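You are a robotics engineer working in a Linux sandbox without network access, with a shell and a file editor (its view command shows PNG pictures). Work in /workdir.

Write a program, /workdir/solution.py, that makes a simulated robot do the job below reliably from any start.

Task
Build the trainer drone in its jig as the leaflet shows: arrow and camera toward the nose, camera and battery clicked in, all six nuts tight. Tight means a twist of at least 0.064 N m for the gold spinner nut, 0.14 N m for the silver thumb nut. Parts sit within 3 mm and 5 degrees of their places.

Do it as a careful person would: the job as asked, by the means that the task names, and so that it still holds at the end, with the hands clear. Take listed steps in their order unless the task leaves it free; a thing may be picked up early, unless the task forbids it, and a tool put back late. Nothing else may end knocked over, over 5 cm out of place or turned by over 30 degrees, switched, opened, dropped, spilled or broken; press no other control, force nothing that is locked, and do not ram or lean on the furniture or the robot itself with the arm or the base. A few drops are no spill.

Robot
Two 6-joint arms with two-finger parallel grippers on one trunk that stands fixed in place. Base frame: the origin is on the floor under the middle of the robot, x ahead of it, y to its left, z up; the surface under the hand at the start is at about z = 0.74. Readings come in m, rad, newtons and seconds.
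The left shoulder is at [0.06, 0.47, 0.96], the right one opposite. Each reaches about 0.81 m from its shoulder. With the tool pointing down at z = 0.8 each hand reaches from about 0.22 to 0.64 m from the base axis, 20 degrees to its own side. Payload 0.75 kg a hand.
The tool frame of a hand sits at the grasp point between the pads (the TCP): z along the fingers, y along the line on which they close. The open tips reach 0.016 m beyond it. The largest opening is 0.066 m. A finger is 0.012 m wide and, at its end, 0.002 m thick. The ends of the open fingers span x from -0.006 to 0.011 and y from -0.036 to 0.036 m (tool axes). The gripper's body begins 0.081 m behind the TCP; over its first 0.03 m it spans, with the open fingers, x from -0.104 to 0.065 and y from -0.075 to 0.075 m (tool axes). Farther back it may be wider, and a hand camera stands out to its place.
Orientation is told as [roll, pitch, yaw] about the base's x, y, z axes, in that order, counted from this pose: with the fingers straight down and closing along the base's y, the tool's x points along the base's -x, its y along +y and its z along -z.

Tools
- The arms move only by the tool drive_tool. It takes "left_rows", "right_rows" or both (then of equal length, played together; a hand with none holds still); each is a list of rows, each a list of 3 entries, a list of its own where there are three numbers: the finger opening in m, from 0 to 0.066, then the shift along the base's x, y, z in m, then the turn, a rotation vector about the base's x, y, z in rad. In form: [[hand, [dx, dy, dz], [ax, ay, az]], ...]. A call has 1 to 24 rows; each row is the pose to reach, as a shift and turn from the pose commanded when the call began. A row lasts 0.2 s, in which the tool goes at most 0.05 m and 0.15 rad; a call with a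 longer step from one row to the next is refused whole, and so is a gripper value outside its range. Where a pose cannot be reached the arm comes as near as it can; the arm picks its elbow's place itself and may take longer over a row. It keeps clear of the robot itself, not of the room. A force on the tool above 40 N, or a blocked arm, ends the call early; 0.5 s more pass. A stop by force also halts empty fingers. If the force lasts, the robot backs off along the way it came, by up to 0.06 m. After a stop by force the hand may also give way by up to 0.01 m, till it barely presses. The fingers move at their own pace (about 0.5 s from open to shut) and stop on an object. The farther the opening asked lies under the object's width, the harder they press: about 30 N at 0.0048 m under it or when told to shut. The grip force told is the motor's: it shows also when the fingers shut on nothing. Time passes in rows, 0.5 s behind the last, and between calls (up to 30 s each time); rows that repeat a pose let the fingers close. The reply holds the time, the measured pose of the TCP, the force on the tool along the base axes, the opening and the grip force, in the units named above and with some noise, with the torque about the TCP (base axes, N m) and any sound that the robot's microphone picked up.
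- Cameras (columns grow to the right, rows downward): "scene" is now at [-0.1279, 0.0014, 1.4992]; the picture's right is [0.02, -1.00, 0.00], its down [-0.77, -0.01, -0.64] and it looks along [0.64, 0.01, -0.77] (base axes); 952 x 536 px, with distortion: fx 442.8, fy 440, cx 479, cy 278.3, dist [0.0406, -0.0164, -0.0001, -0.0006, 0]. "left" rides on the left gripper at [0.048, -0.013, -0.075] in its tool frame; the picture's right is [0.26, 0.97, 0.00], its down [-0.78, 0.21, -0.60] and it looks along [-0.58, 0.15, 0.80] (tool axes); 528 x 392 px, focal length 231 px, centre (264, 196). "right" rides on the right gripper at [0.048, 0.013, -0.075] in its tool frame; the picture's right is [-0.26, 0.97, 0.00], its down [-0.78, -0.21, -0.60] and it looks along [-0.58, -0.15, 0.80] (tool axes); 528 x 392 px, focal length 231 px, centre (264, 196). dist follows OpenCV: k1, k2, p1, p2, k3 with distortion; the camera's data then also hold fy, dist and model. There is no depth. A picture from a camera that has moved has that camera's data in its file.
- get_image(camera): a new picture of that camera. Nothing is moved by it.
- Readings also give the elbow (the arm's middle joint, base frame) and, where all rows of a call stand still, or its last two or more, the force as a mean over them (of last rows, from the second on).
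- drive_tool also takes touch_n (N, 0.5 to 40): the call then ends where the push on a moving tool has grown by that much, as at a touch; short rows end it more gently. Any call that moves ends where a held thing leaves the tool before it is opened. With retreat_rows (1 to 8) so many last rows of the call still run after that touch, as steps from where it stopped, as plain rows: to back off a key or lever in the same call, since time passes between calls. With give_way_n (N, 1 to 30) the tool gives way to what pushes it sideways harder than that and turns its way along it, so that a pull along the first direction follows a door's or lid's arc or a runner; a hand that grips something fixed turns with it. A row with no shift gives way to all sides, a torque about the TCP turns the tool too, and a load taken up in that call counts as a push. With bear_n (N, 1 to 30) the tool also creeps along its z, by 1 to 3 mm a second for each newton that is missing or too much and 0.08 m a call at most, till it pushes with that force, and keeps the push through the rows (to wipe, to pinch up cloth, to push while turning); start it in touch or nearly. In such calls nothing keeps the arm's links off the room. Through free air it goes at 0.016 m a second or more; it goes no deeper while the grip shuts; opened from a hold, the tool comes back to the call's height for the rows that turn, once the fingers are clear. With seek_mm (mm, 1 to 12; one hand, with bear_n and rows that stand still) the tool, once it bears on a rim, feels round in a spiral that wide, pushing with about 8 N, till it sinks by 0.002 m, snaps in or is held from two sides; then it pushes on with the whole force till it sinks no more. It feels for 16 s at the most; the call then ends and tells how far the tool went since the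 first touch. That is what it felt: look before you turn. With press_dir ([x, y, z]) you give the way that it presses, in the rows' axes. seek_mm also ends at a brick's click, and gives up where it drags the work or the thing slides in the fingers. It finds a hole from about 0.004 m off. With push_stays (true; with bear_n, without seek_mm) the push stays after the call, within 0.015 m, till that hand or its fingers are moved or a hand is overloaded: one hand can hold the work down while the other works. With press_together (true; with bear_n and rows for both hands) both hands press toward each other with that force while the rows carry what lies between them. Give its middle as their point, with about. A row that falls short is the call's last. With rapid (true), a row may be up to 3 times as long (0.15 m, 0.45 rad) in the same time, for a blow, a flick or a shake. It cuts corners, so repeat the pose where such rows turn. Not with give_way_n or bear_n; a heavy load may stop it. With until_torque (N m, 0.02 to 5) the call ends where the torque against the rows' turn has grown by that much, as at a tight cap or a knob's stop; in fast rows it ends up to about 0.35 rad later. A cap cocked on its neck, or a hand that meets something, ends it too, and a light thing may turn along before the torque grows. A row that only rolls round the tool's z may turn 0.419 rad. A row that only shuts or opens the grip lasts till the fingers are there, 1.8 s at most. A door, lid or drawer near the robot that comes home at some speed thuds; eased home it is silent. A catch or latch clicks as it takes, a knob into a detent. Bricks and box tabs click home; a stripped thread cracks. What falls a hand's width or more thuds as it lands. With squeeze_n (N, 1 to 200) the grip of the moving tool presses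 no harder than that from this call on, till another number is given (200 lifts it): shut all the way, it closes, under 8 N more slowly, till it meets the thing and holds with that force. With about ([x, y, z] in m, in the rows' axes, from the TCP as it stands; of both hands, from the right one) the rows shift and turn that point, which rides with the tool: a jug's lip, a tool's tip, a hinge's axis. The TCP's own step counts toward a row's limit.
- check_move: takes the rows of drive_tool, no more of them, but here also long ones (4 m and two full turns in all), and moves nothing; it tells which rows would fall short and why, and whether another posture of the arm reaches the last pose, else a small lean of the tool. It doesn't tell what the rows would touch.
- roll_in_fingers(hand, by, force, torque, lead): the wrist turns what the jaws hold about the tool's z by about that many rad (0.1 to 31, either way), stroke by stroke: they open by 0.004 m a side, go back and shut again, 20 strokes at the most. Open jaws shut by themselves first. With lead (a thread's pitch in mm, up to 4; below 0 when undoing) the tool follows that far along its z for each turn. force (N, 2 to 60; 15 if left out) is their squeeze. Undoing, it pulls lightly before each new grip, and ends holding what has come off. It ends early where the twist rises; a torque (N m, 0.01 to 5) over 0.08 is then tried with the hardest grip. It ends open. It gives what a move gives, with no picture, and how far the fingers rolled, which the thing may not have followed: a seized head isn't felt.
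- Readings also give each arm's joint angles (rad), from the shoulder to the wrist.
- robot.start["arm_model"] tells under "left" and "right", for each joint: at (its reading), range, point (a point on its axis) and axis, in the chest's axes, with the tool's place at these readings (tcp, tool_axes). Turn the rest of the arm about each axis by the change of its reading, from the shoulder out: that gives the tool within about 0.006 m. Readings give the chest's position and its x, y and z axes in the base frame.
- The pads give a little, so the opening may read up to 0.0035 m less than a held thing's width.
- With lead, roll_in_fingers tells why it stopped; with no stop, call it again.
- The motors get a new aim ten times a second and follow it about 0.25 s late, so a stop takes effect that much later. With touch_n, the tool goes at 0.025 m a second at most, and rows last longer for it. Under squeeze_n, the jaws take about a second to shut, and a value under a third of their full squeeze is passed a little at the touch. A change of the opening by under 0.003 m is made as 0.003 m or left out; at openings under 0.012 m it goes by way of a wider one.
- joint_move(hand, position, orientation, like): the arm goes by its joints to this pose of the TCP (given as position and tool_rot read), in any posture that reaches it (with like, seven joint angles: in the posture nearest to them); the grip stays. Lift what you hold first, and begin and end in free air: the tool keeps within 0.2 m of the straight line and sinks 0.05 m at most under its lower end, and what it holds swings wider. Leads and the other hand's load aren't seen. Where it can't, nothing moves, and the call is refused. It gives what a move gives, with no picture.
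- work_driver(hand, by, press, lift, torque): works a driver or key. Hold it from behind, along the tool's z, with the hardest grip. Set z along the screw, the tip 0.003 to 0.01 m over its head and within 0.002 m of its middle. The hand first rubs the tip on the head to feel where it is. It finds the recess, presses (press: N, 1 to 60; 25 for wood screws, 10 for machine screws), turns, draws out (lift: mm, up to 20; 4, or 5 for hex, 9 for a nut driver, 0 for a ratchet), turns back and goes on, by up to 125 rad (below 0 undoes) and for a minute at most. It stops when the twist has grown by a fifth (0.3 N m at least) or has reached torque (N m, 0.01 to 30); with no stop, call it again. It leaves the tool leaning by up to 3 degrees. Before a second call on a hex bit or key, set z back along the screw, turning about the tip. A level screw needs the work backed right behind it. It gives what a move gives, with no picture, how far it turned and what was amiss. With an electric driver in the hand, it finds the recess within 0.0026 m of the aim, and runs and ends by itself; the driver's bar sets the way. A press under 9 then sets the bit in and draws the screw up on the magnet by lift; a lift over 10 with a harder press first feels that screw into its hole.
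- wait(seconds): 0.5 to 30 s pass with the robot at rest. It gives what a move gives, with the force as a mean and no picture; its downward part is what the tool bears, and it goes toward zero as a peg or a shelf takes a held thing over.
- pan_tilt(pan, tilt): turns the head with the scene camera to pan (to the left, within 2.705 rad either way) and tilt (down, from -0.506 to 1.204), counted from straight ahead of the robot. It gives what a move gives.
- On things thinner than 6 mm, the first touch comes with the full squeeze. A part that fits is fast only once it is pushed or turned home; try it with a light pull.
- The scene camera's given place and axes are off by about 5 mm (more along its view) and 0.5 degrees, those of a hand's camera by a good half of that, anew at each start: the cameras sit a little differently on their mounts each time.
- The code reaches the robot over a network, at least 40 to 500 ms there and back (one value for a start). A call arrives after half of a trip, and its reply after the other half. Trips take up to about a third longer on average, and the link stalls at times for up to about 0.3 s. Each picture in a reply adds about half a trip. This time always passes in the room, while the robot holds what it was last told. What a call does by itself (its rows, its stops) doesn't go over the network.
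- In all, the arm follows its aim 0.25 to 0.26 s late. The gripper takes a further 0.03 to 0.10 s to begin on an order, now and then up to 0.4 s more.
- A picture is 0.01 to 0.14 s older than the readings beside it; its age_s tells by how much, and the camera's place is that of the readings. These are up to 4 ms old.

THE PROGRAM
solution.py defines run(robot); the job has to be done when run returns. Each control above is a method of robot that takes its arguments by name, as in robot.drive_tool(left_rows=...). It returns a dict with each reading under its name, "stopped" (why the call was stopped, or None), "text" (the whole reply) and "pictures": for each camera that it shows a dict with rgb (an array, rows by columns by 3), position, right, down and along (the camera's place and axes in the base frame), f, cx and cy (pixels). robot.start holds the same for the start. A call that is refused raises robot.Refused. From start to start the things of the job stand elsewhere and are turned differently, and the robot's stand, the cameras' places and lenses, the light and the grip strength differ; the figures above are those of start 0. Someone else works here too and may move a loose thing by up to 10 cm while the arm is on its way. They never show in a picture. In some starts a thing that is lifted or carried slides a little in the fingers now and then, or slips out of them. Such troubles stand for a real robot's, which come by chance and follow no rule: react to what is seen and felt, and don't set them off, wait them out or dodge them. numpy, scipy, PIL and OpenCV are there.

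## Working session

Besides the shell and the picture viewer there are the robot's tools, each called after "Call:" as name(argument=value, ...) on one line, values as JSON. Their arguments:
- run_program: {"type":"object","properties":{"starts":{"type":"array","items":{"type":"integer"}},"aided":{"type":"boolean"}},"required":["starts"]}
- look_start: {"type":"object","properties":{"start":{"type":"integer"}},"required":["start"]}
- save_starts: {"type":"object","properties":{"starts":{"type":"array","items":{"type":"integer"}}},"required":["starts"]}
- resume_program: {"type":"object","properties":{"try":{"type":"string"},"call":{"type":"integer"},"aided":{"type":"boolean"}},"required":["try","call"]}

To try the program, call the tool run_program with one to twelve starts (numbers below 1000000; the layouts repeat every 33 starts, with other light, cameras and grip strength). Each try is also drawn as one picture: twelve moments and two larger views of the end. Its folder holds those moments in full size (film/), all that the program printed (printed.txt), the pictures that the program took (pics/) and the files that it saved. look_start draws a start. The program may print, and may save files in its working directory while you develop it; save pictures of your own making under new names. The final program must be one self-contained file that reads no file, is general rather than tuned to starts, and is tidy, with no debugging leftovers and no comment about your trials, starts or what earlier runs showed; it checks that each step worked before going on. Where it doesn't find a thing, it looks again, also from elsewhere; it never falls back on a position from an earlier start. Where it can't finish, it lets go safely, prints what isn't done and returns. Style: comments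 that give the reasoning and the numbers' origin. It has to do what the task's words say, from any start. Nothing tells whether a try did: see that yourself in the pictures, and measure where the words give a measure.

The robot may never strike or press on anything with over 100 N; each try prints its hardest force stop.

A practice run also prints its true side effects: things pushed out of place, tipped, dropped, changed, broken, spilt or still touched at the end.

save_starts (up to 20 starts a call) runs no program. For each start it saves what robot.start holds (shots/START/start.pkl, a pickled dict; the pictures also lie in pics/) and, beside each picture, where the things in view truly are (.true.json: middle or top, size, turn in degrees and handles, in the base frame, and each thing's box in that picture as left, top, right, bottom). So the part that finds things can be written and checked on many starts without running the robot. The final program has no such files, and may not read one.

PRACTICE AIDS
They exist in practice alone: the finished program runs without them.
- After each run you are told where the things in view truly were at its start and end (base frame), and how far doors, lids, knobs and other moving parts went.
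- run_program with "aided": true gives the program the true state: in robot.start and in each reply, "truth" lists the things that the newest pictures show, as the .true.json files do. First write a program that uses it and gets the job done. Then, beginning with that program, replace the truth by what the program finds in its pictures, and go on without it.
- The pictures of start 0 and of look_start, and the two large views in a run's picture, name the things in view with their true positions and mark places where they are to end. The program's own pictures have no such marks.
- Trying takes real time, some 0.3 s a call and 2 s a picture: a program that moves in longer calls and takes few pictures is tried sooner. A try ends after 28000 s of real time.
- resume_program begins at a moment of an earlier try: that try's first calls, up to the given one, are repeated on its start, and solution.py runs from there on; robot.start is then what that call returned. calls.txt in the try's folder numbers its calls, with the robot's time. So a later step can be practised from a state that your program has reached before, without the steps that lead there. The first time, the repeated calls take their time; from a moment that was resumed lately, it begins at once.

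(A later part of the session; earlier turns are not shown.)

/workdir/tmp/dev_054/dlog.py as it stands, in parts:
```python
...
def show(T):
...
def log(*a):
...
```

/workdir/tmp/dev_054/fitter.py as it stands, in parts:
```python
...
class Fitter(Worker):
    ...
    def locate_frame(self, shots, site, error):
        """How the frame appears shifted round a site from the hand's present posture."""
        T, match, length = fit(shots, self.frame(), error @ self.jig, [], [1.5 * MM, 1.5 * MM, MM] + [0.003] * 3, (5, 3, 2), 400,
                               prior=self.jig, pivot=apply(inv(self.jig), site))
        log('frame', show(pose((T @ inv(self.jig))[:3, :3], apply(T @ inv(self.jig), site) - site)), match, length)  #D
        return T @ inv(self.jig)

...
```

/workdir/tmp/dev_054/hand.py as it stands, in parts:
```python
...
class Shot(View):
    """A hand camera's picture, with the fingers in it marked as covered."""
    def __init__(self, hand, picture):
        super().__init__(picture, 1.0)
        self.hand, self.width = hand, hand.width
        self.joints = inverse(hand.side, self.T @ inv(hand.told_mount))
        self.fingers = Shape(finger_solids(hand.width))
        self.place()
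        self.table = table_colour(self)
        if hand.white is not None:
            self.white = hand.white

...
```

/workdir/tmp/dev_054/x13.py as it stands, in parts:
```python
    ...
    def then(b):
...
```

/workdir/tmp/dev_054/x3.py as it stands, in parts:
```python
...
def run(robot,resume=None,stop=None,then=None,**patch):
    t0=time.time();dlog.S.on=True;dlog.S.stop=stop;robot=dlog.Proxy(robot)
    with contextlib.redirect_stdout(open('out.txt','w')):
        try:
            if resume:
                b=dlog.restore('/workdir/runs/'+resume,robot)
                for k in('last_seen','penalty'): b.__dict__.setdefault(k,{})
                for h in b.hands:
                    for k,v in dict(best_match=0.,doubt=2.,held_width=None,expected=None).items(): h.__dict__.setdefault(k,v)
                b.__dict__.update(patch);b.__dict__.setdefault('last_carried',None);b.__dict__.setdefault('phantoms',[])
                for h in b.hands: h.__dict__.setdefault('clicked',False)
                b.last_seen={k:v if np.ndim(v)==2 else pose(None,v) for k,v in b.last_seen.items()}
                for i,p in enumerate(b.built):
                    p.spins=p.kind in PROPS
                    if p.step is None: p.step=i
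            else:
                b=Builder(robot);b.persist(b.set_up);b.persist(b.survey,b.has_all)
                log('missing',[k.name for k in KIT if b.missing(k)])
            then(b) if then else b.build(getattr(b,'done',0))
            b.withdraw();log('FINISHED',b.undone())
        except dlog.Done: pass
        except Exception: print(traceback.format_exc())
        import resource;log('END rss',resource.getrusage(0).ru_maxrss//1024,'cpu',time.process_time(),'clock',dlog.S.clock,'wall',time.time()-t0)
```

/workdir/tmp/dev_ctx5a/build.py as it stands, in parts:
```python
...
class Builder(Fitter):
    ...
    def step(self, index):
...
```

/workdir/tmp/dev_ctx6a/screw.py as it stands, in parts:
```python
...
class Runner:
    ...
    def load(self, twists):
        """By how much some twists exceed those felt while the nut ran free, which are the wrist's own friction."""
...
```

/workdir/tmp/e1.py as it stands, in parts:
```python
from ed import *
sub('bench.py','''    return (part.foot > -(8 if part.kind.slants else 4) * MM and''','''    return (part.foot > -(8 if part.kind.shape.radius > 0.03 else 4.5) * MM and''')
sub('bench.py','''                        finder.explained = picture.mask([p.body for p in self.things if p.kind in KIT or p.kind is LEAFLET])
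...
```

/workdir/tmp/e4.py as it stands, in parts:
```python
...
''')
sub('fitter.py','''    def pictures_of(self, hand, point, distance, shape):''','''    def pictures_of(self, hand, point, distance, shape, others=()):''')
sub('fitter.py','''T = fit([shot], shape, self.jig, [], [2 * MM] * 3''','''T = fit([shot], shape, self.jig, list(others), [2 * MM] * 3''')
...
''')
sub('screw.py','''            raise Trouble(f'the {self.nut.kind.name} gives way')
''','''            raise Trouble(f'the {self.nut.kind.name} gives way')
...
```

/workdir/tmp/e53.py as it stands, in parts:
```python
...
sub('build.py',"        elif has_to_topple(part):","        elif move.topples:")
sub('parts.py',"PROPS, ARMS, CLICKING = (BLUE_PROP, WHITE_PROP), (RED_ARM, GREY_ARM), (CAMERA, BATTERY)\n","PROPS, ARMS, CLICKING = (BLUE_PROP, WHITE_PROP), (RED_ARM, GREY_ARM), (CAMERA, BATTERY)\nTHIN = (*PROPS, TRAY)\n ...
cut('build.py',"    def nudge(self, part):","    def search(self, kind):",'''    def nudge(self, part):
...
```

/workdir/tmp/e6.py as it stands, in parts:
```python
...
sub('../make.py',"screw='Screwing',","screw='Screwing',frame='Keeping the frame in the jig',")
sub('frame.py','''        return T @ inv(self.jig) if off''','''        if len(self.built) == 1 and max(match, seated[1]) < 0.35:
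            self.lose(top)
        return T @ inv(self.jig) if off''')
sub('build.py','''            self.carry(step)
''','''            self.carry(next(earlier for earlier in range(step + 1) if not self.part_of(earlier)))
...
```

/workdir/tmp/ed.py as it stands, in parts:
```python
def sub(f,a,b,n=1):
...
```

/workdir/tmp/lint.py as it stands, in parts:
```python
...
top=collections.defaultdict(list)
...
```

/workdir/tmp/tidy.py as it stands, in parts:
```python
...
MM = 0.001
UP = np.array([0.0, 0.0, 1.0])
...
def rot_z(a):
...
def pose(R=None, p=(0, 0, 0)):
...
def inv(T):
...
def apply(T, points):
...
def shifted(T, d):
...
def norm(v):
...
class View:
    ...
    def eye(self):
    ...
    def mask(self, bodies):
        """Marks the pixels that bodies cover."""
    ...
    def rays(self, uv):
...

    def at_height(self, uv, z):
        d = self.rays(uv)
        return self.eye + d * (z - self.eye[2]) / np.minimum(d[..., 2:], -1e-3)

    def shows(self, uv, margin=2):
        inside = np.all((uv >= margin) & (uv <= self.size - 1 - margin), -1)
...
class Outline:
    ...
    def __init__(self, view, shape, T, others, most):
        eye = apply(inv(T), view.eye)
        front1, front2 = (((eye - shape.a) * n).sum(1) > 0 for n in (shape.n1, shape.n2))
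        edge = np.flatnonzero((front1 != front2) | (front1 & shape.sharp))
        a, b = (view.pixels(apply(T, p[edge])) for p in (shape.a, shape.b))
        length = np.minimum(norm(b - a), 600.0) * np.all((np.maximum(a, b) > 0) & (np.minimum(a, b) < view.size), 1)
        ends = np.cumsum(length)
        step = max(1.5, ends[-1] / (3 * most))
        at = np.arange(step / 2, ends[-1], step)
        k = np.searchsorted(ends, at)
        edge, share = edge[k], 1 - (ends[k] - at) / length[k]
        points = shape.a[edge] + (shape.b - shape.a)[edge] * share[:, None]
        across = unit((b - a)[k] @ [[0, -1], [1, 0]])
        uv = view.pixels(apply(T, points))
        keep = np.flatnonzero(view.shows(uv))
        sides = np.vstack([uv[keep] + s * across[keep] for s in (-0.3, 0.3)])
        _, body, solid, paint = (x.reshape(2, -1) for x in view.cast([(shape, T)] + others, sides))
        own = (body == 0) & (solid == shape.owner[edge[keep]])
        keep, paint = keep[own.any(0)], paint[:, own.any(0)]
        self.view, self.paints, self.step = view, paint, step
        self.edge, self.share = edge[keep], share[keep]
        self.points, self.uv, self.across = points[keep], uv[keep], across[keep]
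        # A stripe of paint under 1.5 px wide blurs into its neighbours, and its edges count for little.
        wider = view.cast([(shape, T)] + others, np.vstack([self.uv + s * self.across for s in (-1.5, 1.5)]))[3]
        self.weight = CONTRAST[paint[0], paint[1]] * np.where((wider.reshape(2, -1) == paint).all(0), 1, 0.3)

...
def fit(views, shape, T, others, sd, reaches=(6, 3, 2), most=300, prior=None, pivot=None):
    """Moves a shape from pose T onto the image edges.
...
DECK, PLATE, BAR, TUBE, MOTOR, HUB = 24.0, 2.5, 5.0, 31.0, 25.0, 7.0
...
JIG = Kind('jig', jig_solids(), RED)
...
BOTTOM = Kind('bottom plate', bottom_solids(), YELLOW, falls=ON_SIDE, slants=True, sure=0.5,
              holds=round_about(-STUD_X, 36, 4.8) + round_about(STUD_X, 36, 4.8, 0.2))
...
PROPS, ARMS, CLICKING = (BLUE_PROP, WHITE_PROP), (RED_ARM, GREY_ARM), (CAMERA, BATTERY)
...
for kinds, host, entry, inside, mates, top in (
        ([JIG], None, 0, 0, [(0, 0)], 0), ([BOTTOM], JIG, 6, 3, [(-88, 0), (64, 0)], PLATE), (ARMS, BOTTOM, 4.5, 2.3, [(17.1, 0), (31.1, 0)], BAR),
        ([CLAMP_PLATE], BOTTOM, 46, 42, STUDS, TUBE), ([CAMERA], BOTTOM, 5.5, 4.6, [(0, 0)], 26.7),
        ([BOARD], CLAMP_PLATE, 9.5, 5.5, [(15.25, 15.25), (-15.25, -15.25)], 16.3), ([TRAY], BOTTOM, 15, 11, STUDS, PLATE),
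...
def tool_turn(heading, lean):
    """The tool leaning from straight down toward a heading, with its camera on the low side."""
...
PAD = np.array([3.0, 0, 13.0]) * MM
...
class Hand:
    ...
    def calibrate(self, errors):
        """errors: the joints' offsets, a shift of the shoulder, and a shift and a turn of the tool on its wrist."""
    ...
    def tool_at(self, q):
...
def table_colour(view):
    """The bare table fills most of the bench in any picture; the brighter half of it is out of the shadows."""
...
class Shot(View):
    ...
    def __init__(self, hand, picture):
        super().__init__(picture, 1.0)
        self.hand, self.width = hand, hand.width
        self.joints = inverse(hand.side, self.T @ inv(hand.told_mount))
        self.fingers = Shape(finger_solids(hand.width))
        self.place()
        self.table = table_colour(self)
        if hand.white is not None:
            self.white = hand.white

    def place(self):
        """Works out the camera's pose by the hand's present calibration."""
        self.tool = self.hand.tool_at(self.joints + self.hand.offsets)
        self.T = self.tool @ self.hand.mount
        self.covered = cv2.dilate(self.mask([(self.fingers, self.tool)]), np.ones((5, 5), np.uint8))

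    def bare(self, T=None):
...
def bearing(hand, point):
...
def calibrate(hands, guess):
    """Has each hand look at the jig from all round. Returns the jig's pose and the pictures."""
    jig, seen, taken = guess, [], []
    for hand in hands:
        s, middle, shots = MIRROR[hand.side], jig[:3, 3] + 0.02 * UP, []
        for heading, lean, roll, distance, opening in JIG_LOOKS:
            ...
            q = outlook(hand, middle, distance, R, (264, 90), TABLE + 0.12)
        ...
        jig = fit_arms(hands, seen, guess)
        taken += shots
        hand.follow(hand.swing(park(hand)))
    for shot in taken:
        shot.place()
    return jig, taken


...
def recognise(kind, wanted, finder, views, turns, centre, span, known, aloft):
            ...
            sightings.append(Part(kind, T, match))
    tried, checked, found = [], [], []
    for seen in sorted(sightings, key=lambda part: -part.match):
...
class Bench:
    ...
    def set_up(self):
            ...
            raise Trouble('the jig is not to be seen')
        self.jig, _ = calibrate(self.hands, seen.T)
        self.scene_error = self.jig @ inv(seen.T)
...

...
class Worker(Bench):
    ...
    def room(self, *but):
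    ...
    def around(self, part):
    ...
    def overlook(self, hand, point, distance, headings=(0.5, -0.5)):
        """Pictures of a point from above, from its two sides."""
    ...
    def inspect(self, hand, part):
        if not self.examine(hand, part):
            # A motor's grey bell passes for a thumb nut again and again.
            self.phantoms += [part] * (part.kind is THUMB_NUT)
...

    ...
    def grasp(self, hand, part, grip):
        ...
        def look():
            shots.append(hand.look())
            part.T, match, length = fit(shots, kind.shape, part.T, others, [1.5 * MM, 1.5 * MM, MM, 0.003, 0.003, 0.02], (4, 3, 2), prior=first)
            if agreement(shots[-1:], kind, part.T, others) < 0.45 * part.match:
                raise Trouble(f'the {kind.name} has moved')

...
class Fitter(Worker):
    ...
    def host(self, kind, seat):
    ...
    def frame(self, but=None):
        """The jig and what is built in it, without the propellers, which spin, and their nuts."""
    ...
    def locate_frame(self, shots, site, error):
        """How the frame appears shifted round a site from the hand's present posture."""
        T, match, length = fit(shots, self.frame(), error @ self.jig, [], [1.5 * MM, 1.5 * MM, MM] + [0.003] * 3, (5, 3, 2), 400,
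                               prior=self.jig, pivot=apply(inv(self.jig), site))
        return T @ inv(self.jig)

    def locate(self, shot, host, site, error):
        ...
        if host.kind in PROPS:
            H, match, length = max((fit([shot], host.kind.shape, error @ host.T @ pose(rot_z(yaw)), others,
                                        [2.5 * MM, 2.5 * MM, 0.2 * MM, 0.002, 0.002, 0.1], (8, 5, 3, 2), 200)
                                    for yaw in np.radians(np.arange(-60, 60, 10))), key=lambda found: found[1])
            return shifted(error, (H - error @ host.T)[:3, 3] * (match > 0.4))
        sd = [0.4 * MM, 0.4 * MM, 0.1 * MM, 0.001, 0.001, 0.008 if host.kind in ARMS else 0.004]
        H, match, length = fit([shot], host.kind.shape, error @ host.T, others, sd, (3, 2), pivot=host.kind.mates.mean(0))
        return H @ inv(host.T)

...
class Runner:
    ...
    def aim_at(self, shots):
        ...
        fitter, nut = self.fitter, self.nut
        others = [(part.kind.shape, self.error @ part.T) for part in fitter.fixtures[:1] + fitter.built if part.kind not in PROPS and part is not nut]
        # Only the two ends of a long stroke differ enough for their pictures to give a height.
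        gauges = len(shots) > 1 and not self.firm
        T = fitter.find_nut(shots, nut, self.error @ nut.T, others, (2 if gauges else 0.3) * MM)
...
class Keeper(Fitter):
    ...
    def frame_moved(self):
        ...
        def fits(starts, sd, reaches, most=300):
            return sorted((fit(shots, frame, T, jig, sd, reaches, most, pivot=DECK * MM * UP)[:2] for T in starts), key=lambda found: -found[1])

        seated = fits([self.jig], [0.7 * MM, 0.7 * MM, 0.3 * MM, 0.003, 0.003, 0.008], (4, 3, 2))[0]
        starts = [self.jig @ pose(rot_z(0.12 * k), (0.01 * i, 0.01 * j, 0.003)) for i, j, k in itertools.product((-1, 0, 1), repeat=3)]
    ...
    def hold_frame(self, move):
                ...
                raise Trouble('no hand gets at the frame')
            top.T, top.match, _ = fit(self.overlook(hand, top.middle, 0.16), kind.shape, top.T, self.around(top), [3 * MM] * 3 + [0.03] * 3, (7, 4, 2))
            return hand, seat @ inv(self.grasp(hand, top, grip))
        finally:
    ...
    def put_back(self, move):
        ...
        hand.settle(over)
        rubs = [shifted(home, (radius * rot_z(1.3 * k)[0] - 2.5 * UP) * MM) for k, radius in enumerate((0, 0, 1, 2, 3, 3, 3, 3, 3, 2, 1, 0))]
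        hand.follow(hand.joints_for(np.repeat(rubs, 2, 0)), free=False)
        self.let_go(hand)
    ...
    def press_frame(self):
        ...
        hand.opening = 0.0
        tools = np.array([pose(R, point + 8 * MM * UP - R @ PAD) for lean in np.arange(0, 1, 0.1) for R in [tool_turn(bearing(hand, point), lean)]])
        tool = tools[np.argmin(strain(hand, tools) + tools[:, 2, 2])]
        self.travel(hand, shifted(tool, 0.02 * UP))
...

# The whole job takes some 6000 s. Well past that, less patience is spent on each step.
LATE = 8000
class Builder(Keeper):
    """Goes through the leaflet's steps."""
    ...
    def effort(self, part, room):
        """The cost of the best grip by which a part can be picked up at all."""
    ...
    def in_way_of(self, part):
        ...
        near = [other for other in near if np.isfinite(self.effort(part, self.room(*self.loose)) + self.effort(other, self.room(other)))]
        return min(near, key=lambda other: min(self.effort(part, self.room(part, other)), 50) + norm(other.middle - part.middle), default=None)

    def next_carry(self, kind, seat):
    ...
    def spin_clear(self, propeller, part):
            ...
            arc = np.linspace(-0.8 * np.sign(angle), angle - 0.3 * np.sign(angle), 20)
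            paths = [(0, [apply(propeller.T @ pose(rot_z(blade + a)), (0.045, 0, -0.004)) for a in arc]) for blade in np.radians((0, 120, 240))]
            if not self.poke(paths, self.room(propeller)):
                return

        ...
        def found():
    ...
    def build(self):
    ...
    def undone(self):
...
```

```bash
cd /workdir/tmp; python - <<'EOF'
from ed import *
sub('view.py','''    def at_height(self, uv, z):
        d = self.rays(uv)
        return self.eye + d * (z - self.eye[2]) / np.minimum(d[..., 2:], -1e-3)

''','')
sub('view.py','''        self.view, self.paints, self.step = view, paint, step
        self.edge, self.share = edge[keep], share[keep]
''','''        self.view, self.paints, self.step, self.edge = view, paint, step, edge[keep]
''')
sub('bench.py',"tried, checked, found = [], [], []","tried, checked = [], []")
sub('bench.py',"self.jig, _ = calibrate(self.hands, seen.T)","self.jig = calibrate(self.hands, seen.T)")
sub('calib.py',"Returns the jig's pose and the pictures.","Returns the jig's pose.")
sub('calib.py',"jig, seen, taken = guess, [], []","jig, seen = guess, []")
sub('calib.py',"        taken += shots\n","")
sub('calib.py',"""    for shot in taken:
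        shot.place()
    return jig, taken""","    return jig")
sub('hand.py','''        self.place()
        self.table = table_colour(self)
        if hand.white is not None:
            self.white = hand.white

    def place(self):
        """Works out the camera's pose by the hand's present calibration."""
        self.tool = self.hand.tool_at(self.joints + self.hand.offsets)
        self.T = self.tool @ self.hand.mount
        self.covered = cv2.dilate(self.mask([(self.fingers, self.tool)]), np.ones((5, 5), np.uint8))
''','''        self.tool = hand.tool_at(self.joints + hand.offsets)
        self.T = self.tool @ hand.mount
        self.covered = cv2.dilate(self.mask([(self.fingers, self.tool)]), np.ones((5, 5), np.uint8))
        self.table = table_colour(self)
        if hand.white is not None:
            self.white = hand.white
''')
sub('work.py',"""            part.T, match, length = fit(shots, kind.shape, part.T, others, [1.5 * MM, 1.5 * MM, MM, 0.003, 0.003, 0.02], (4, 3, 2), prior=first)
            log('refit', show(inv(first) @ part.T), match, length, agreement""","""            part.T = fit(shots, kind.shape, part.T, others, [1.5 * MM, 1.5 * MM, MM, 0.003, 0.003, 0.02], (4, 3, 2), prior=first)[0]
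            log('refit', show(inv(first) @ part.T), agreement""")
sub('fitter.py',"""        T, match, length = fit(shots, self.frame(), error @ self.jig, [], [1.5 * MM, 1.5 * MM, MM] + [0.003] * 3, (5, 3, 2), 400,
                               prior=self.jig, pivot=apply(inv(self.jig), site))
""","""        T = fit(shots, self.frame(), error @ self.jig, [], [1.5 * MM, 1.5 * MM, MM] + [0.003] * 3, (5, 3, 2), 400,
                prior=self.jig, pivot=apply(inv(self.jig), site))[0]
""")
sub('fitter.py',"apply(T @ inv(self.jig), site) - site)), match, length)  #D","apply(T @ inv(self.jig), site) - site)))  #D")
sub('fitter.py',"""            H, match, length = max((fit([shot], host.kind.shape, error @ host.T @ pose(rot_z(yaw)), others,
                                        [2.5 * MM, 2.5 * MM, 0.2 * MM, 0.002, 0.002, 0.1], (8, 5, 3, 2), 200)
                                    for yaw in np.radians(np.arange(-60, 60, 10))), key=lambda found: found[1])
            log('hub', show(inv(error @ host.T) @ H), match, length)  #D""","""            H, match, _ = max((fit([shot], host.kind.shape, error @ host.T @ pose(rot_z(yaw)), others,
                                   [2.5 * MM, 2.5 * MM, 0.2 * MM, 0.002, 0.002, 0.1], (8, 5, 3, 2), 200)
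                               for yaw in np.radians(np.arange(-60, 60, 10))), key=lambda found: found[1])
            log('hub', show(inv(error @ host.T) @ H), match)  #D""")
sub('fitter.py',"""        H, match, length = fit([shot], host.kind.shape, error @ host.T, others, sd, (3, 2), pivot=host.kind.mates.mean(0))
        log('host', show(inv(error @ host.T) @ H), match, length)  #D""","""        H = fit([shot], host.kind.shape, error @ host.T, others, sd, (3, 2), pivot=host.kind.mates.mean(0))[0]
        log('host', show(inv(error @ host.T) @ H))  #D""")
sub('frame.py',"""            top.T, top.match, _ = fit(self.overlook(hand, top.middle, 0.16), kind.shape, top.T, self.around(top), [3 * MM] * 3 + [0.03] * 3, (7, 4, 2))
""","""            shots = self.overlook(hand, top.middle, 0.16)
            top.T, top.match, _ = fit(shots, kind.shape, top.T, self.around(top), [3 * MM] * 3 + [0.03] * 3, (7, 4, 2))
""")
sub('frame.py',"""            return sorted((fit(shots, frame, T, jig, sd, reaches, most, pivot=DECK * MM * UP)[:2] for T in starts), key=lambda found: -found[1])
""","""            return sorted((fit(shots, frame, T, jig, sd, reaches, most, pivot=DECK * MM * UP)[:2] for T in starts),
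                          key=lambda found: -found[1])
""")
sub('frame.py',"""        rubs = [shifted(home, (radius * rot_z(1.3 * k)[0] - 2.5 * UP) * MM) for k, radius in enumerate((0, 0, 1, 2, 3, 3, 3, 3, 3, 2, 1, 0))]
""","""        radii = 0, 0, 1, 2, 3, 3, 3, 3, 3, 2, 1, 0
        rubs = [shifted(home, (radius * rot_z(1.3 * k)[0] - 2.5 * UP) * MM) for k, radius in enumerate(radii)]
""")
sub('frame.py',"""        tools = np.array([pose(R, point + 8 * MM * UP - R @ PAD) for lean in np.arange(0, 1, 0.1) for R in [tool_turn(bearing(hand, point), lean)]])
""","""        turns = [tool_turn(bearing(hand, point), lean) for lean in np.arange(0, 1, 0.1)]
        tools = np.array([pose(R, point + 8 * MM * UP - R @ PAD) for R in turns])
""")
sub('screw.py',"""        others = [(part.kind.shape, self.error @ part.T) for part in fitter.fixtures[:1] + fitter.built if part.kind not in PROPS and part is not nut]
""","""        others = [(part.kind.shape, self.error @ part.T) for part in fitter.fixtures[:1] + fitter.built
                  if part.kind not in PROPS and part is not nut]
""")
sub('parts.py',"""        ([JIG], None, 0, 0, [(0, 0)], 0), ([BOTTOM], JIG, 6, 3, [(-88, 0), (64, 0)], PLATE), (ARMS,""","""        ([JIG], None, 0, 0, [(0, 0)], 0), ([BOTTOM], JIG, 6, 3, [(-88, 0), (64, 0)], PLATE),
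        (ARMS,""")
sub('build.py',"# The whole job takes some 6000 s. Well past that, less patience is spent on each step.","# Seconds after which the job is overdue, at five minutes a part and a third to spare. Each step then gets fewer tries.")
sub('work.py',"# A motor's grey bell passes for a thumb nut again and again.","# What has once passed for a thumb nut, such as a motor's grey bell, would do so again.")
sub('build.py',"""        return min(near, key=lambda other: min(self.effort(part, self.room(part, other)), 50) + norm(other.middle - part.middle), default=None)
""","""        return min(near, default=None,
                   key=lambda other: min(self.effort(part, self.room(part, other)), 50) + norm(other.middle - part.middle))
""")
sub('build.py',"""            paths = [(0, [apply(propeller.T @ pose(rot_z(blade + a)), (0.045, 0, -0.004)) for a in arc]) for blade in np.radians((0, 120, 240))]
""","""            paths = [(0, [apply(propeller.T @ pose(rot_z(blade + a)), (0.045, 0, -0.004)) for a in arc])
                     for blade in np.radians((0, 120, 240))]
""")
sub('x3.py',"then(b) if then else b.build(getattr(b,'done',0))","then(b) if then else b.build()")
EOF
cd ..; grep -n "\.hand\b" dev/*.py | grep -v "self.hand\|move.hand\|runner.hand\|plan().hand\|^dev/x\|^dev/dbg\|^dev/pm" | cut -c1-140; grep -n "\.place()\|\.width\b.*shot\|shot\.width\|view\.width" dev/*.py tmp/ld.py | cut -c1-120; grep -n "rays(" dev/view.py | head -3; python make.py tmp/tidy.py; python tmp/lint.py tmp/tidy.py; head -30 tmp/tidy.py; tail -75 tmp/tidy.py
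```

```text
dev/fitter.py:75:            note('sight', shot, [(shot.hand.load.kind.shape, shot.tool @ shot.hand.load.T), (host.kind.shape, H)], others +
dev/fitter.py:80:        load = shot.hand.load  #D
58:    def rays(self, uv):
73:        rays = self.rays(uv)
dups {'PAINTS': [92, 123]}
undefined z in top 0
undefined hold in top 0
undefined angle in top 0
undefined s in top 0
undefined k in top 0
attrs only stored []
3087 lines; longest 140 over 140: 0 over 150 []
"""Builds the trainer drone in its jig, in the order of its leaflet.

The arms' readings are off by several millimetres, so each arm first calibrates itself on the jig. Parts are found by
fitting models of them to the edges in the pictures. Every part is measured before it is gripped, in the fingers, and
again in its seat; a step that fails its check is cleared up and tried anew.
"""
import contextlib
import copy
import itertools
import math

import cv2
import numpy as np
from scipy.optimize import least_squares
from scipy.spatial.transform import Rotation

MM = 0.001
UP = np.array([0.0, 0.0, 1.0])


def rot_x(a):
    c, s = math.cos(a), math.sin(a)
    return np.array([[1.0, 0, 0], [0, c, -s], [0, s, c]])


def rot_y(a):
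    c, s = math.cos(a), math.sin(a)
    return np.array([[c, 0, s], [0, 1.0, 0], [-s, 0, c]])



    def finish(self):
        self.seat_frame()
        # The hand's height is true to 2 mm, and the jig's tabs are 6 mm high.
        if self.press_frame() > 3.5 * MM:
            raise Trouble('the frame does not lie flat in the jig')

    def do(self, step):
        kind, seat = seats_in(self.jig)[step]
        if kind in PROPS and not self.part_of(step):
            arm = self.host(kind, seat)
            arm.T = self.measure(self.nearest(seat[:3, 3]), arm)[0].T
        self.fill(step)
        if kind is SPINNER:
            self.run_down(step, 0.3 * MM)
            self.tighten(step)
        elif kind is THUMB_NUT and seats_in(self.jig)[step + 1][0] is THUMB_NUT:
            # One thumb nut alone would tip the plates like a see-saw, so the first waits just short of its seat.
            self.run_down(step, 0.9 * MM)
        elif kind is THUMB_NUT:
            self.run_down(step - 1, 0.9 * MM)
            # The light strokes cover little of a low thumb nut, so they end before it can stall.
            self.run_down(step, 1.8 * MM)
            for k, times in ((step, 1), (step - 1, 1), (step, 2)):
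                self.tighten(k, times)

    def persist(self, action, *arguments):
        """Tries something until it works, clearing up after each mishap."""
        cares, patience = [], 24
        while patience > 0:
            try:
                for task in (self.recover, *cares, lambda: action(*arguments)):
                    task()
                return
            except Exception as trouble:
                # Besides a Trouble this may be a call that the robot refuses, or a fit that has no picture to go by.
                self.say(f'Mishap: {trouble}.')
                why, patience = trouble, patience - (6 if isinstance(trouble, Missing) else 1) * (4 if self.clock > LATE else 1)
                # Any mishap may have moved the frame. If it was the care of the frame that failed, the work goes on.
                jolted = any(part.kind is TRAY for part in self.built) and any(
                    clearance(hand, Room([part.body for part in self.built]), [hand.q]) < 0 for hand in self.hands)
                cares = [] if task in cares or not self.part_of(0) else [self.seat_frame] + [self.press_frame] * jolted
        raise Trouble(why)

    def build(self):
        for step, (kind, _) in enumerate(seats_in(self.jig)):
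            self.say(f'Part {step + 1}: {kind.name}')
            self.persist(self.do, step)
        for nut in [part for part in self.built if part.kind is SPINNER]:
            self.persist(self.true_up, nut.step)
        self.persist(self.finish)

    def withdraw(self):
        """Sets down whatever is still held, and takes both hands clear of the bench."""
        self.persist(self.rest, self.hands)

    def undone(self):
        unfitted = [f'{KIT[kind] - fitted} {kind.name} not fitted' for kind in KIT
                    for fitted in [sum(part.kind is kind for part in self.built)] if fitted < KIT[kind]]
        return unfitted + [f'a {part.kind.name} not tight' for part in self.built if part.kind in NUTS and not part.tightenings]


def run(robot):
    builder = Builder(robot)
    try:
        builder.persist(builder.set_up)
        builder.persist(builder.survey, builder.has_all)
        builder.build()
        builder.say('The drone is built.')
    except Trouble as trouble:
        builder.say(f'Stopped because {trouble}. Not done: ' + (', '.join(builder.undone()) or 'the last check'))
    try:
        builder.withdraw()
    except Trouble as trouble:
        builder.say(f'The hands are not parked, because {trouble}.')
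```

```bash
cd /workdir/tmp; python - <<'EOF'
from ed import *
sub('hand.py',"        self.hand, self.width = hand, hand.width\n","        self.hand, self.width = hand, hand.width  #D\n")
EOF
cd ..; python make.py solution.py; python tmp/lint.py solution.py; grep -n "#D\|dlog\|truth\|log(\|note(\|mark(" solution.py | head; python - <<'EOF'
import importlib.util,time
t=time.time();s=importlib.util.spec_from_file_location('s','/workdir/solution.py');m=importlib.util.module_from_spec(s);s.loader.exec_module(m);print('import ok',time.time()-t)
import pickle,glob
st=pickle.load(open(sorted(glob.glob('/workdir/shots/*/start.pkl'))[0],'rb'));print(st['clock'])
class R: start=st
b=m.Builder(R);b.say('hi');sh=m.Shot(b.hands[0],st['pictures']['left']);print(sh.table,b.undone())
EOF
rm -rf __pycache__; cp -r dev tmp/dev_055; cp solution.py tmp/sol_055.py
```

```text
dups {'PAINTS': [92, 123]}
undefined z in top 0
undefined hold in top 0
undefined angle in top 0
undefined s in top 0
undefined k in top 0
attrs only stored []
3086 lines; longest 140 over 140: 0 over 150 []
2431:        if math.log(longest) - price < best[0]:
2448:                worth = (math.log(run - 1.5) - price - 1.5 * (not opens[i]) - 0.8 * cost[i - run:i + 1].max()
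import ok 0.5908806324005127
0.0
    0 s  hi
[158. 157. 161.] ['1 bottom plate not fitted', '1 clamp plate not fitted', '1 battery plate not fitted', '2 blue propeller not fitted', '2 white propeller not fitted', '1 battery not fitted', '2 red motor arm not fitted', '2 grey motor arm not fitted', '1 autopilot board not fitted', '1 camera not fitted', '4 spinner nut not fitted', '2 thumb nut not fitted']
```

Call:
run_program(starts=[169,170,171,172,173,174,175,176,177,178,179,180])

```text
start 169: the program ran to its end; ended at 6325 s after 2133 calls; force stops 1, the hardest at 40 N; side effects: none; picture: runs/055_start169/film.png
truly, at the start (base frame, m): bottom plate middle [0.524, -0.202, 0.776], turned -170.0 degrees; red motor arm middle [0.365, -0.234, 0.76], turned -7.0 degrees; red motor arm middle [0.361, -0.355, 0.76], turned 140.0 degrees; grey motor arm middle [0.398, -0.516, 0.76], turned 78.0 degrees; grey motor arm middle [0.557, -0.548, 0.76], turned -1.0 degrees; clamp plate middle [0.735, -0.284, 0.755], turned -20.0 degrees; autopilot board middle [0.375, 0.109, 0.748], turned 72.0 degrees; battery plate middle [0.569, -0.393, 0.755], turned -80.0 degrees; white propeller middle [0.454, 0.327, 0.764], turned 0.0 degrees; blue propeller middle [0.586, 0.329, 0.764], turned 0.0 degrees; white propeller middle [0.454, 0.191, 0.764], turned 0.0 degrees; blue propeller middle [0.573, 0.202, 0.765], turned 6.0 degrees; yellow camera middle [0.534, 0.093, 0.751], turned -71.0 degrees; silver thumb nut middle [0.29, 0.246, 0.746], turned 7.0 degrees; silver thumb nut middle [0.306, -0.01, 0.746], turned 144.0 degrees; trainer battery middle [0.342, -0.107, 0.756], turned -173.0 degrees
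truly, at the end (base frame, m): bottom plate middle [0.493, -0.05, 0.791], turned -90.0 degrees; red motor arm middle [0.451, 0.002, 0.787], turned 136.0 degrees; red motor arm middle [0.452, -0.102, 0.787], turned -136.0 degrees; grey motor arm middle [0.558, 0.002, 0.787], turned 44.0 degrees; grey motor arm middle [0.557, -0.103, 0.787], turned -46.0 degrees; clamp plate middle [0.505, -0.05, 0.787], turned -90.0 degrees; autopilot board middle [0.504, -0.05, 0.783], turned -90.0 degrees; battery plate middle [0.505, -0.05, 0.808], turned 90.0 degrees; white propeller middle [0.43, 0.035, 0.796], turned -2.0 degrees; blue propeller middle [0.429, -0.129, 0.796], turned 29.0 degrees; white propeller middle [0.596, -0.153, 0.796], turned -66.0 degrees; blue propeller middle [0.602, 0.048, 0.796], turned 54.0 degrees; yellow camera middle [0.426, -0.05, 0.781], turned -90.0 degrees; silver thumb nut middle [0.453, -0.05, 0.812], turned -136.0 degrees; silver thumb nut middle [0.557, -0.05, 0.812], turned 19.0 degrees; trainer battery middle [0.505, -0.05, 0.822], turned 90.0 degrees
  203 s  Part 1: bottom plate
  292 s  Part 2: grey motor arm
  474 s  Part 3: grey motor arm
  544 s  Part 4: red motor arm
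  624 s  Mishap: the red motor arm does not sit right.
  705 s  Part 5: red motor arm
  766 s  Part 6: clamp plate
  836 s  Part 7: camera
 1011 s  Part 8: autopilot board
 1146 s  Part 9: battery plate
 1210 s  Part 10: thumb nut
 1550 s  Part 11: thumb nut
 2521 s  Part 12: battery
 2587 s  Part 13: blue propeller
 2638 s  Mishap: the left hand was stopped: stopped in row 2 (left hand): the held thing left the tool; the commanded pose is now the measured one.
 2803 s  Part 14: white propeller
 2961 s  Part 15: white propeller
 3037 s  Mishap: the white propeller has tipped in the fingers.
 3135 s  Mishap: the fingers missed the white propeller.
 3242 s  Part 16: blue propeller
 3344 s  Part 17: spinner nut
 3680 s  Mishap: the fingers do not get round the spinner nut.
 4039 s  Part 18: spinner nut
 5027 s  Part 19: spinner nut
 5540 s  Part 20: spinner nut
 6122 s  Mishap: the fingers do not get round the spinner nut.
 6314 s  The drone is built.

start 170: the program ran to its end; ended at 5805 s after 1994 calls; force stops 0; side effects: none; picture: runs/055_start170/film.png
truly, at the start (base frame, m): bottom plate middle [0.605, -0.159, 0.773], turned 133.0 degrees; red motor arm middle [0.298, -0.185, 0.76], turned -7.0 degrees; red motor arm middle [0.326, -0.269, 0.76], turned -27.0 degrees; grey motor arm middle [0.353, -0.396, 0.76], turned 10.0 degrees; grey motor arm middle [0.475, -0.514, 0.76], turned -4.0 degrees; clamp plate middle [0.496, -0.315, 0.765], turned -88.0 degrees; autopilot board middle [0.303, -0.001, 0.748], turned -134.0 degrees; battery plate middle [0.509, -0.392, 0.755], turned -87.0 degrees; white propeller middle [0.404, 0.377, 0.764], turned 0.0 degrees; blue propeller middle [0.536, 0.379, 0.764], turned 0.0 degrees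; white propeller middle [0.393, 0.225, 0.75], turned 2.0 degrees; blue propeller middle [0.536, 0.243, 0.764], turned 0.0 degrees; yellow camera middle [0.27, 0.083, 0.751], turned -167.0 degrees; silver thumb nut middle [0.301, 0.433, 0.746], turned 77.0 degrees; silver thumb nut middle [0.28, 0.244, 0.746], turned -71.0 degrees; trainer battery middle [0.432, -0.187, 0.756], turned 175.0 degrees
truly, at the end (base frame, m): bottom plate middle [0.443, 0.001, 0.791], turned -90.0 degrees; red motor arm middle [0.402, 0.053, 0.787], turned 135.0 degrees; red motor arm middle [0.402, -0.051, 0.787], turned -136.0 degrees; grey motor arm middle [0.508, 0.053, 0.787], turned 44.0 degrees; grey motor arm middle [0.507, -0.053, 0.787], turned -46.0 degrees; clamp plate middle [0.454, 0.0, 0.787], turned -90.0 degrees; autopilot board middle [0.454, 0.0, 0.783], turned -90.0 degrees; battery plate middle [0.455, 0.0, 0.808], turned 90.0 degrees; white propeller middle [0.37, 0.102, 0.796], turned 82.0 degrees; blue propeller middle [0.378, -0.078, 0.796], turned 27.0 degrees; white propeller middle [0.527, -0.089, 0.796], turned -175.0 degrees; blue propeller middle [0.542, 0.073, 0.796], turned -101.0 degrees; yellow camera middle [0.376, 0.001, 0.781], turned -90.0 degrees; silver thumb nut middle [0.403, 0.001, 0.812], turned 21.0 degrees; silver thumb nut middle [0.507, 0.001, 0.812], turned -16.0 degrees; trainer battery middle [0.455, 0.0, 0.822], turned 90.0 degrees
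  191 s  Part 1: bottom plate
  276 s  Part 2: grey motor arm
  392 s  Part 3: grey motor arm
  460 s  Part 4: red motor arm
  524 s  Part 5: red motor arm
  582 s  Part 6: clamp plate
  639 s  Part 7: camera
  801 s  Part 8: autopilot board
  866 s  Part 9: battery plate
  938 s  Part 10: thumb nut
 1280 s  Part 11: thumb nut
 2317 s  Part 12: battery
 2395 s  Part 13: blue propeller
 2480 s  Part 14: white propeller
 2623 s  Part 15: white propeller
 2691 s  Mishap: the white propeller has tipped in the fingers.
 2792 s  Part 16: blue propeller
 2883 s  Part 17: spinner nut
 3739 s  Part 18: spinner nut
 4609 s  Part 19: spinner nut
 5065 s  Part 20: spinner nut
 5794 s  The drone is built.

start 171: the program ran to its end; ended at 6571 s after 2493 calls; force stops 6, the hardest at 40 N; side effects: none; picture: runs/055_start171/film.png
truly, at the start (base frame, m): bottom plate middle [0.608, -0.128, 0.773], turned 73.0 degrees; red motor arm middle [0.417, -0.21, 0.76], turned -2.0 degrees; red motor arm middle [0.435, -0.272, 0.76], turned -7.0 degrees; grey motor arm middle [0.455, -0.441, 0.76], turned 59.0 degrees; grey motor arm middle [0.362, -0.465, 0.76], turned 78.0 degrees; clamp plate middle [0.594, -0.298, 0.765], turned -87.0 degrees; autopilot board middle [0.397, -0.141, 0.748], turned -58.0 degrees; battery plate middle [0.748, -0.263, 0.745], turned -114.0 degrees; white propeller middle [0.504, 0.377, 0.764], turned 0.0 degrees; blue propeller middle [0.636, 0.379, 0.764], turned 0.0 degrees; white propeller middle [0.471, 0.211, 0.744], turned 3.0 degrees; blue propeller middle [0.636, 0.243, 0.764], turned 0.0 degrees; yellow camera middle [0.35, 0.01, 0.751], turned -17.0 degrees; silver thumb nut middle [0.427, 0.467, 0.746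], turned 179.0 degrees; silver thumb nut middle [0.454, 0.123, 0.746], turned -2.0 degrees; trainer battery middle [0.389, -0.071, 0.756], turned 86.0 degrees
truly, at the end (base frame, m): bottom plate middle [0.543, 0.0, 0.791], turned -90.0 degrees; red motor arm middle [0.502, 0.052, 0.787], turned 134.0 degrees; red motor arm middle [0.502, -0.053, 0.787], turned -136.0 degrees; grey motor arm middle [0.608, 0.052, 0.787], turned 45.0 degrees; grey motor arm middle [0.607, -0.054, 0.787], turned -46.0 degrees; clamp plate middle [0.554, -0.001, 0.787], turned -90.0 degrees; autopilot board middle [0.554, -0.001, 0.783], turned -90.0 degrees; battery plate middle [0.554, -0.001, 0.808], turned -90.0 degrees; white propeller middle [0.46, 0.1, 0.796], turned 125.0 degrees; blue propeller middle [0.452, -0.089, 0.796], turned -176.0 degrees; white propeller middle [0.627, -0.086, 0.796], turned 170.0 degrees; blue propeller middle [0.649, 0.073, 0.796], turned -70.0 degrees; yellow camera middle [0.476, -0.001, 0.781], turned -90.0 degrees; silver thumb nut middle [0.503, 0.0, 0.812], turned -46.0 degrees; silver thumb nut middle [0.607, 0.0, 0.812], turned -13.0 degrees; trainer battery middle [0.554, -0.001, 0.822], turned 90.0 degrees
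shap: the right hand was stopped: stopped in row 7 (right hand): the force on the tool passed its limit at 40 N (the readings are from after the stop); the commanded pose is now the measured one.
 2266 s  Mishap: the right hand was stopped: stopped in row 12 (right hand): the held thing left the tool; the commanded pose is now the measured one.
 2310 s  Mishap: the right hand was stopped: stopped in row 10 (right hand): the held thing left the tool; the commanded pose is now the measured one.
 2352 s  Mishap: the right hand was stopped: stopped in row 10 (right hand): the held thing left the tool; the commanded pose is now the measured one.
 2400 s  Mishap: the right hand was stopped: stopped in row 9 (right hand): the held thing left the tool; the commanded pose is now the measured one.
 2428 s  Mishap: the right hand was stopped: stopped in row 9 (right hand): the held thing left the tool; the commanded pose is now the measured one.
 2457 s  Mishap: the right hand was stopped: stopped in row 9 (right hand): the held thing left the tool; the commanded pose is now the measured one.
 2485 s  Mishap: the right hand was stopped: stopped in row 10 (right hand): the held thing left the tool; the commanded pose is now the measured one.
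 2514 s  Mishap: the right hand was stopped: stopped in row 12 (right hand): the held thing left the tool; the commanded pose is now the measured one.
 2565 s  Mishap: the right hand was stopped: stopped in row 13 (right hand): the held thing left the tool; the commanded pose is now the measured one.
 2660 s  Part 12: battery
 2736 s  Part 13: blue propeller
 2820 s  Part 14: white propeller
 2973 s  Part 15: white propeller
 3094 s  Mishap: the white propeller has tipped in the fingers.
 3177 s  Mishap: the white propeller is not where it should be.
 3282 s  Mishap: the white propeller has tipped in the fingers.
 3393 s  Mishap: the white propeller has tipped in the fingers.
 3487 s  Mishap: the fingers missed the white propeller.
 3581 s  Part 16: blue propeller
 3636 s  Mishap: the fingers missed the blue propeller.
 3725 s  Mishap: the blue propeller has tipped in the fingers.
 3849 s  Part 17: spinner nut
 4475 s  Part 18: spinner nut
 4968 s  Mishap: the right hand was stopped: stopped in row 3 (right hand): the force on the tool passed its limit at 40 N (the readings are from after the stop); the commanded pose is now the measured one.
 5220 s  Part 19: spinner nut
 5677 s  Part 20: spinner nut
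 6558 s  The drone is built.

start 172: the program ran to its end; ended at 5744 s after 2020 calls; force stops 0; side effects: none; picture: runs/055_start172/film.png
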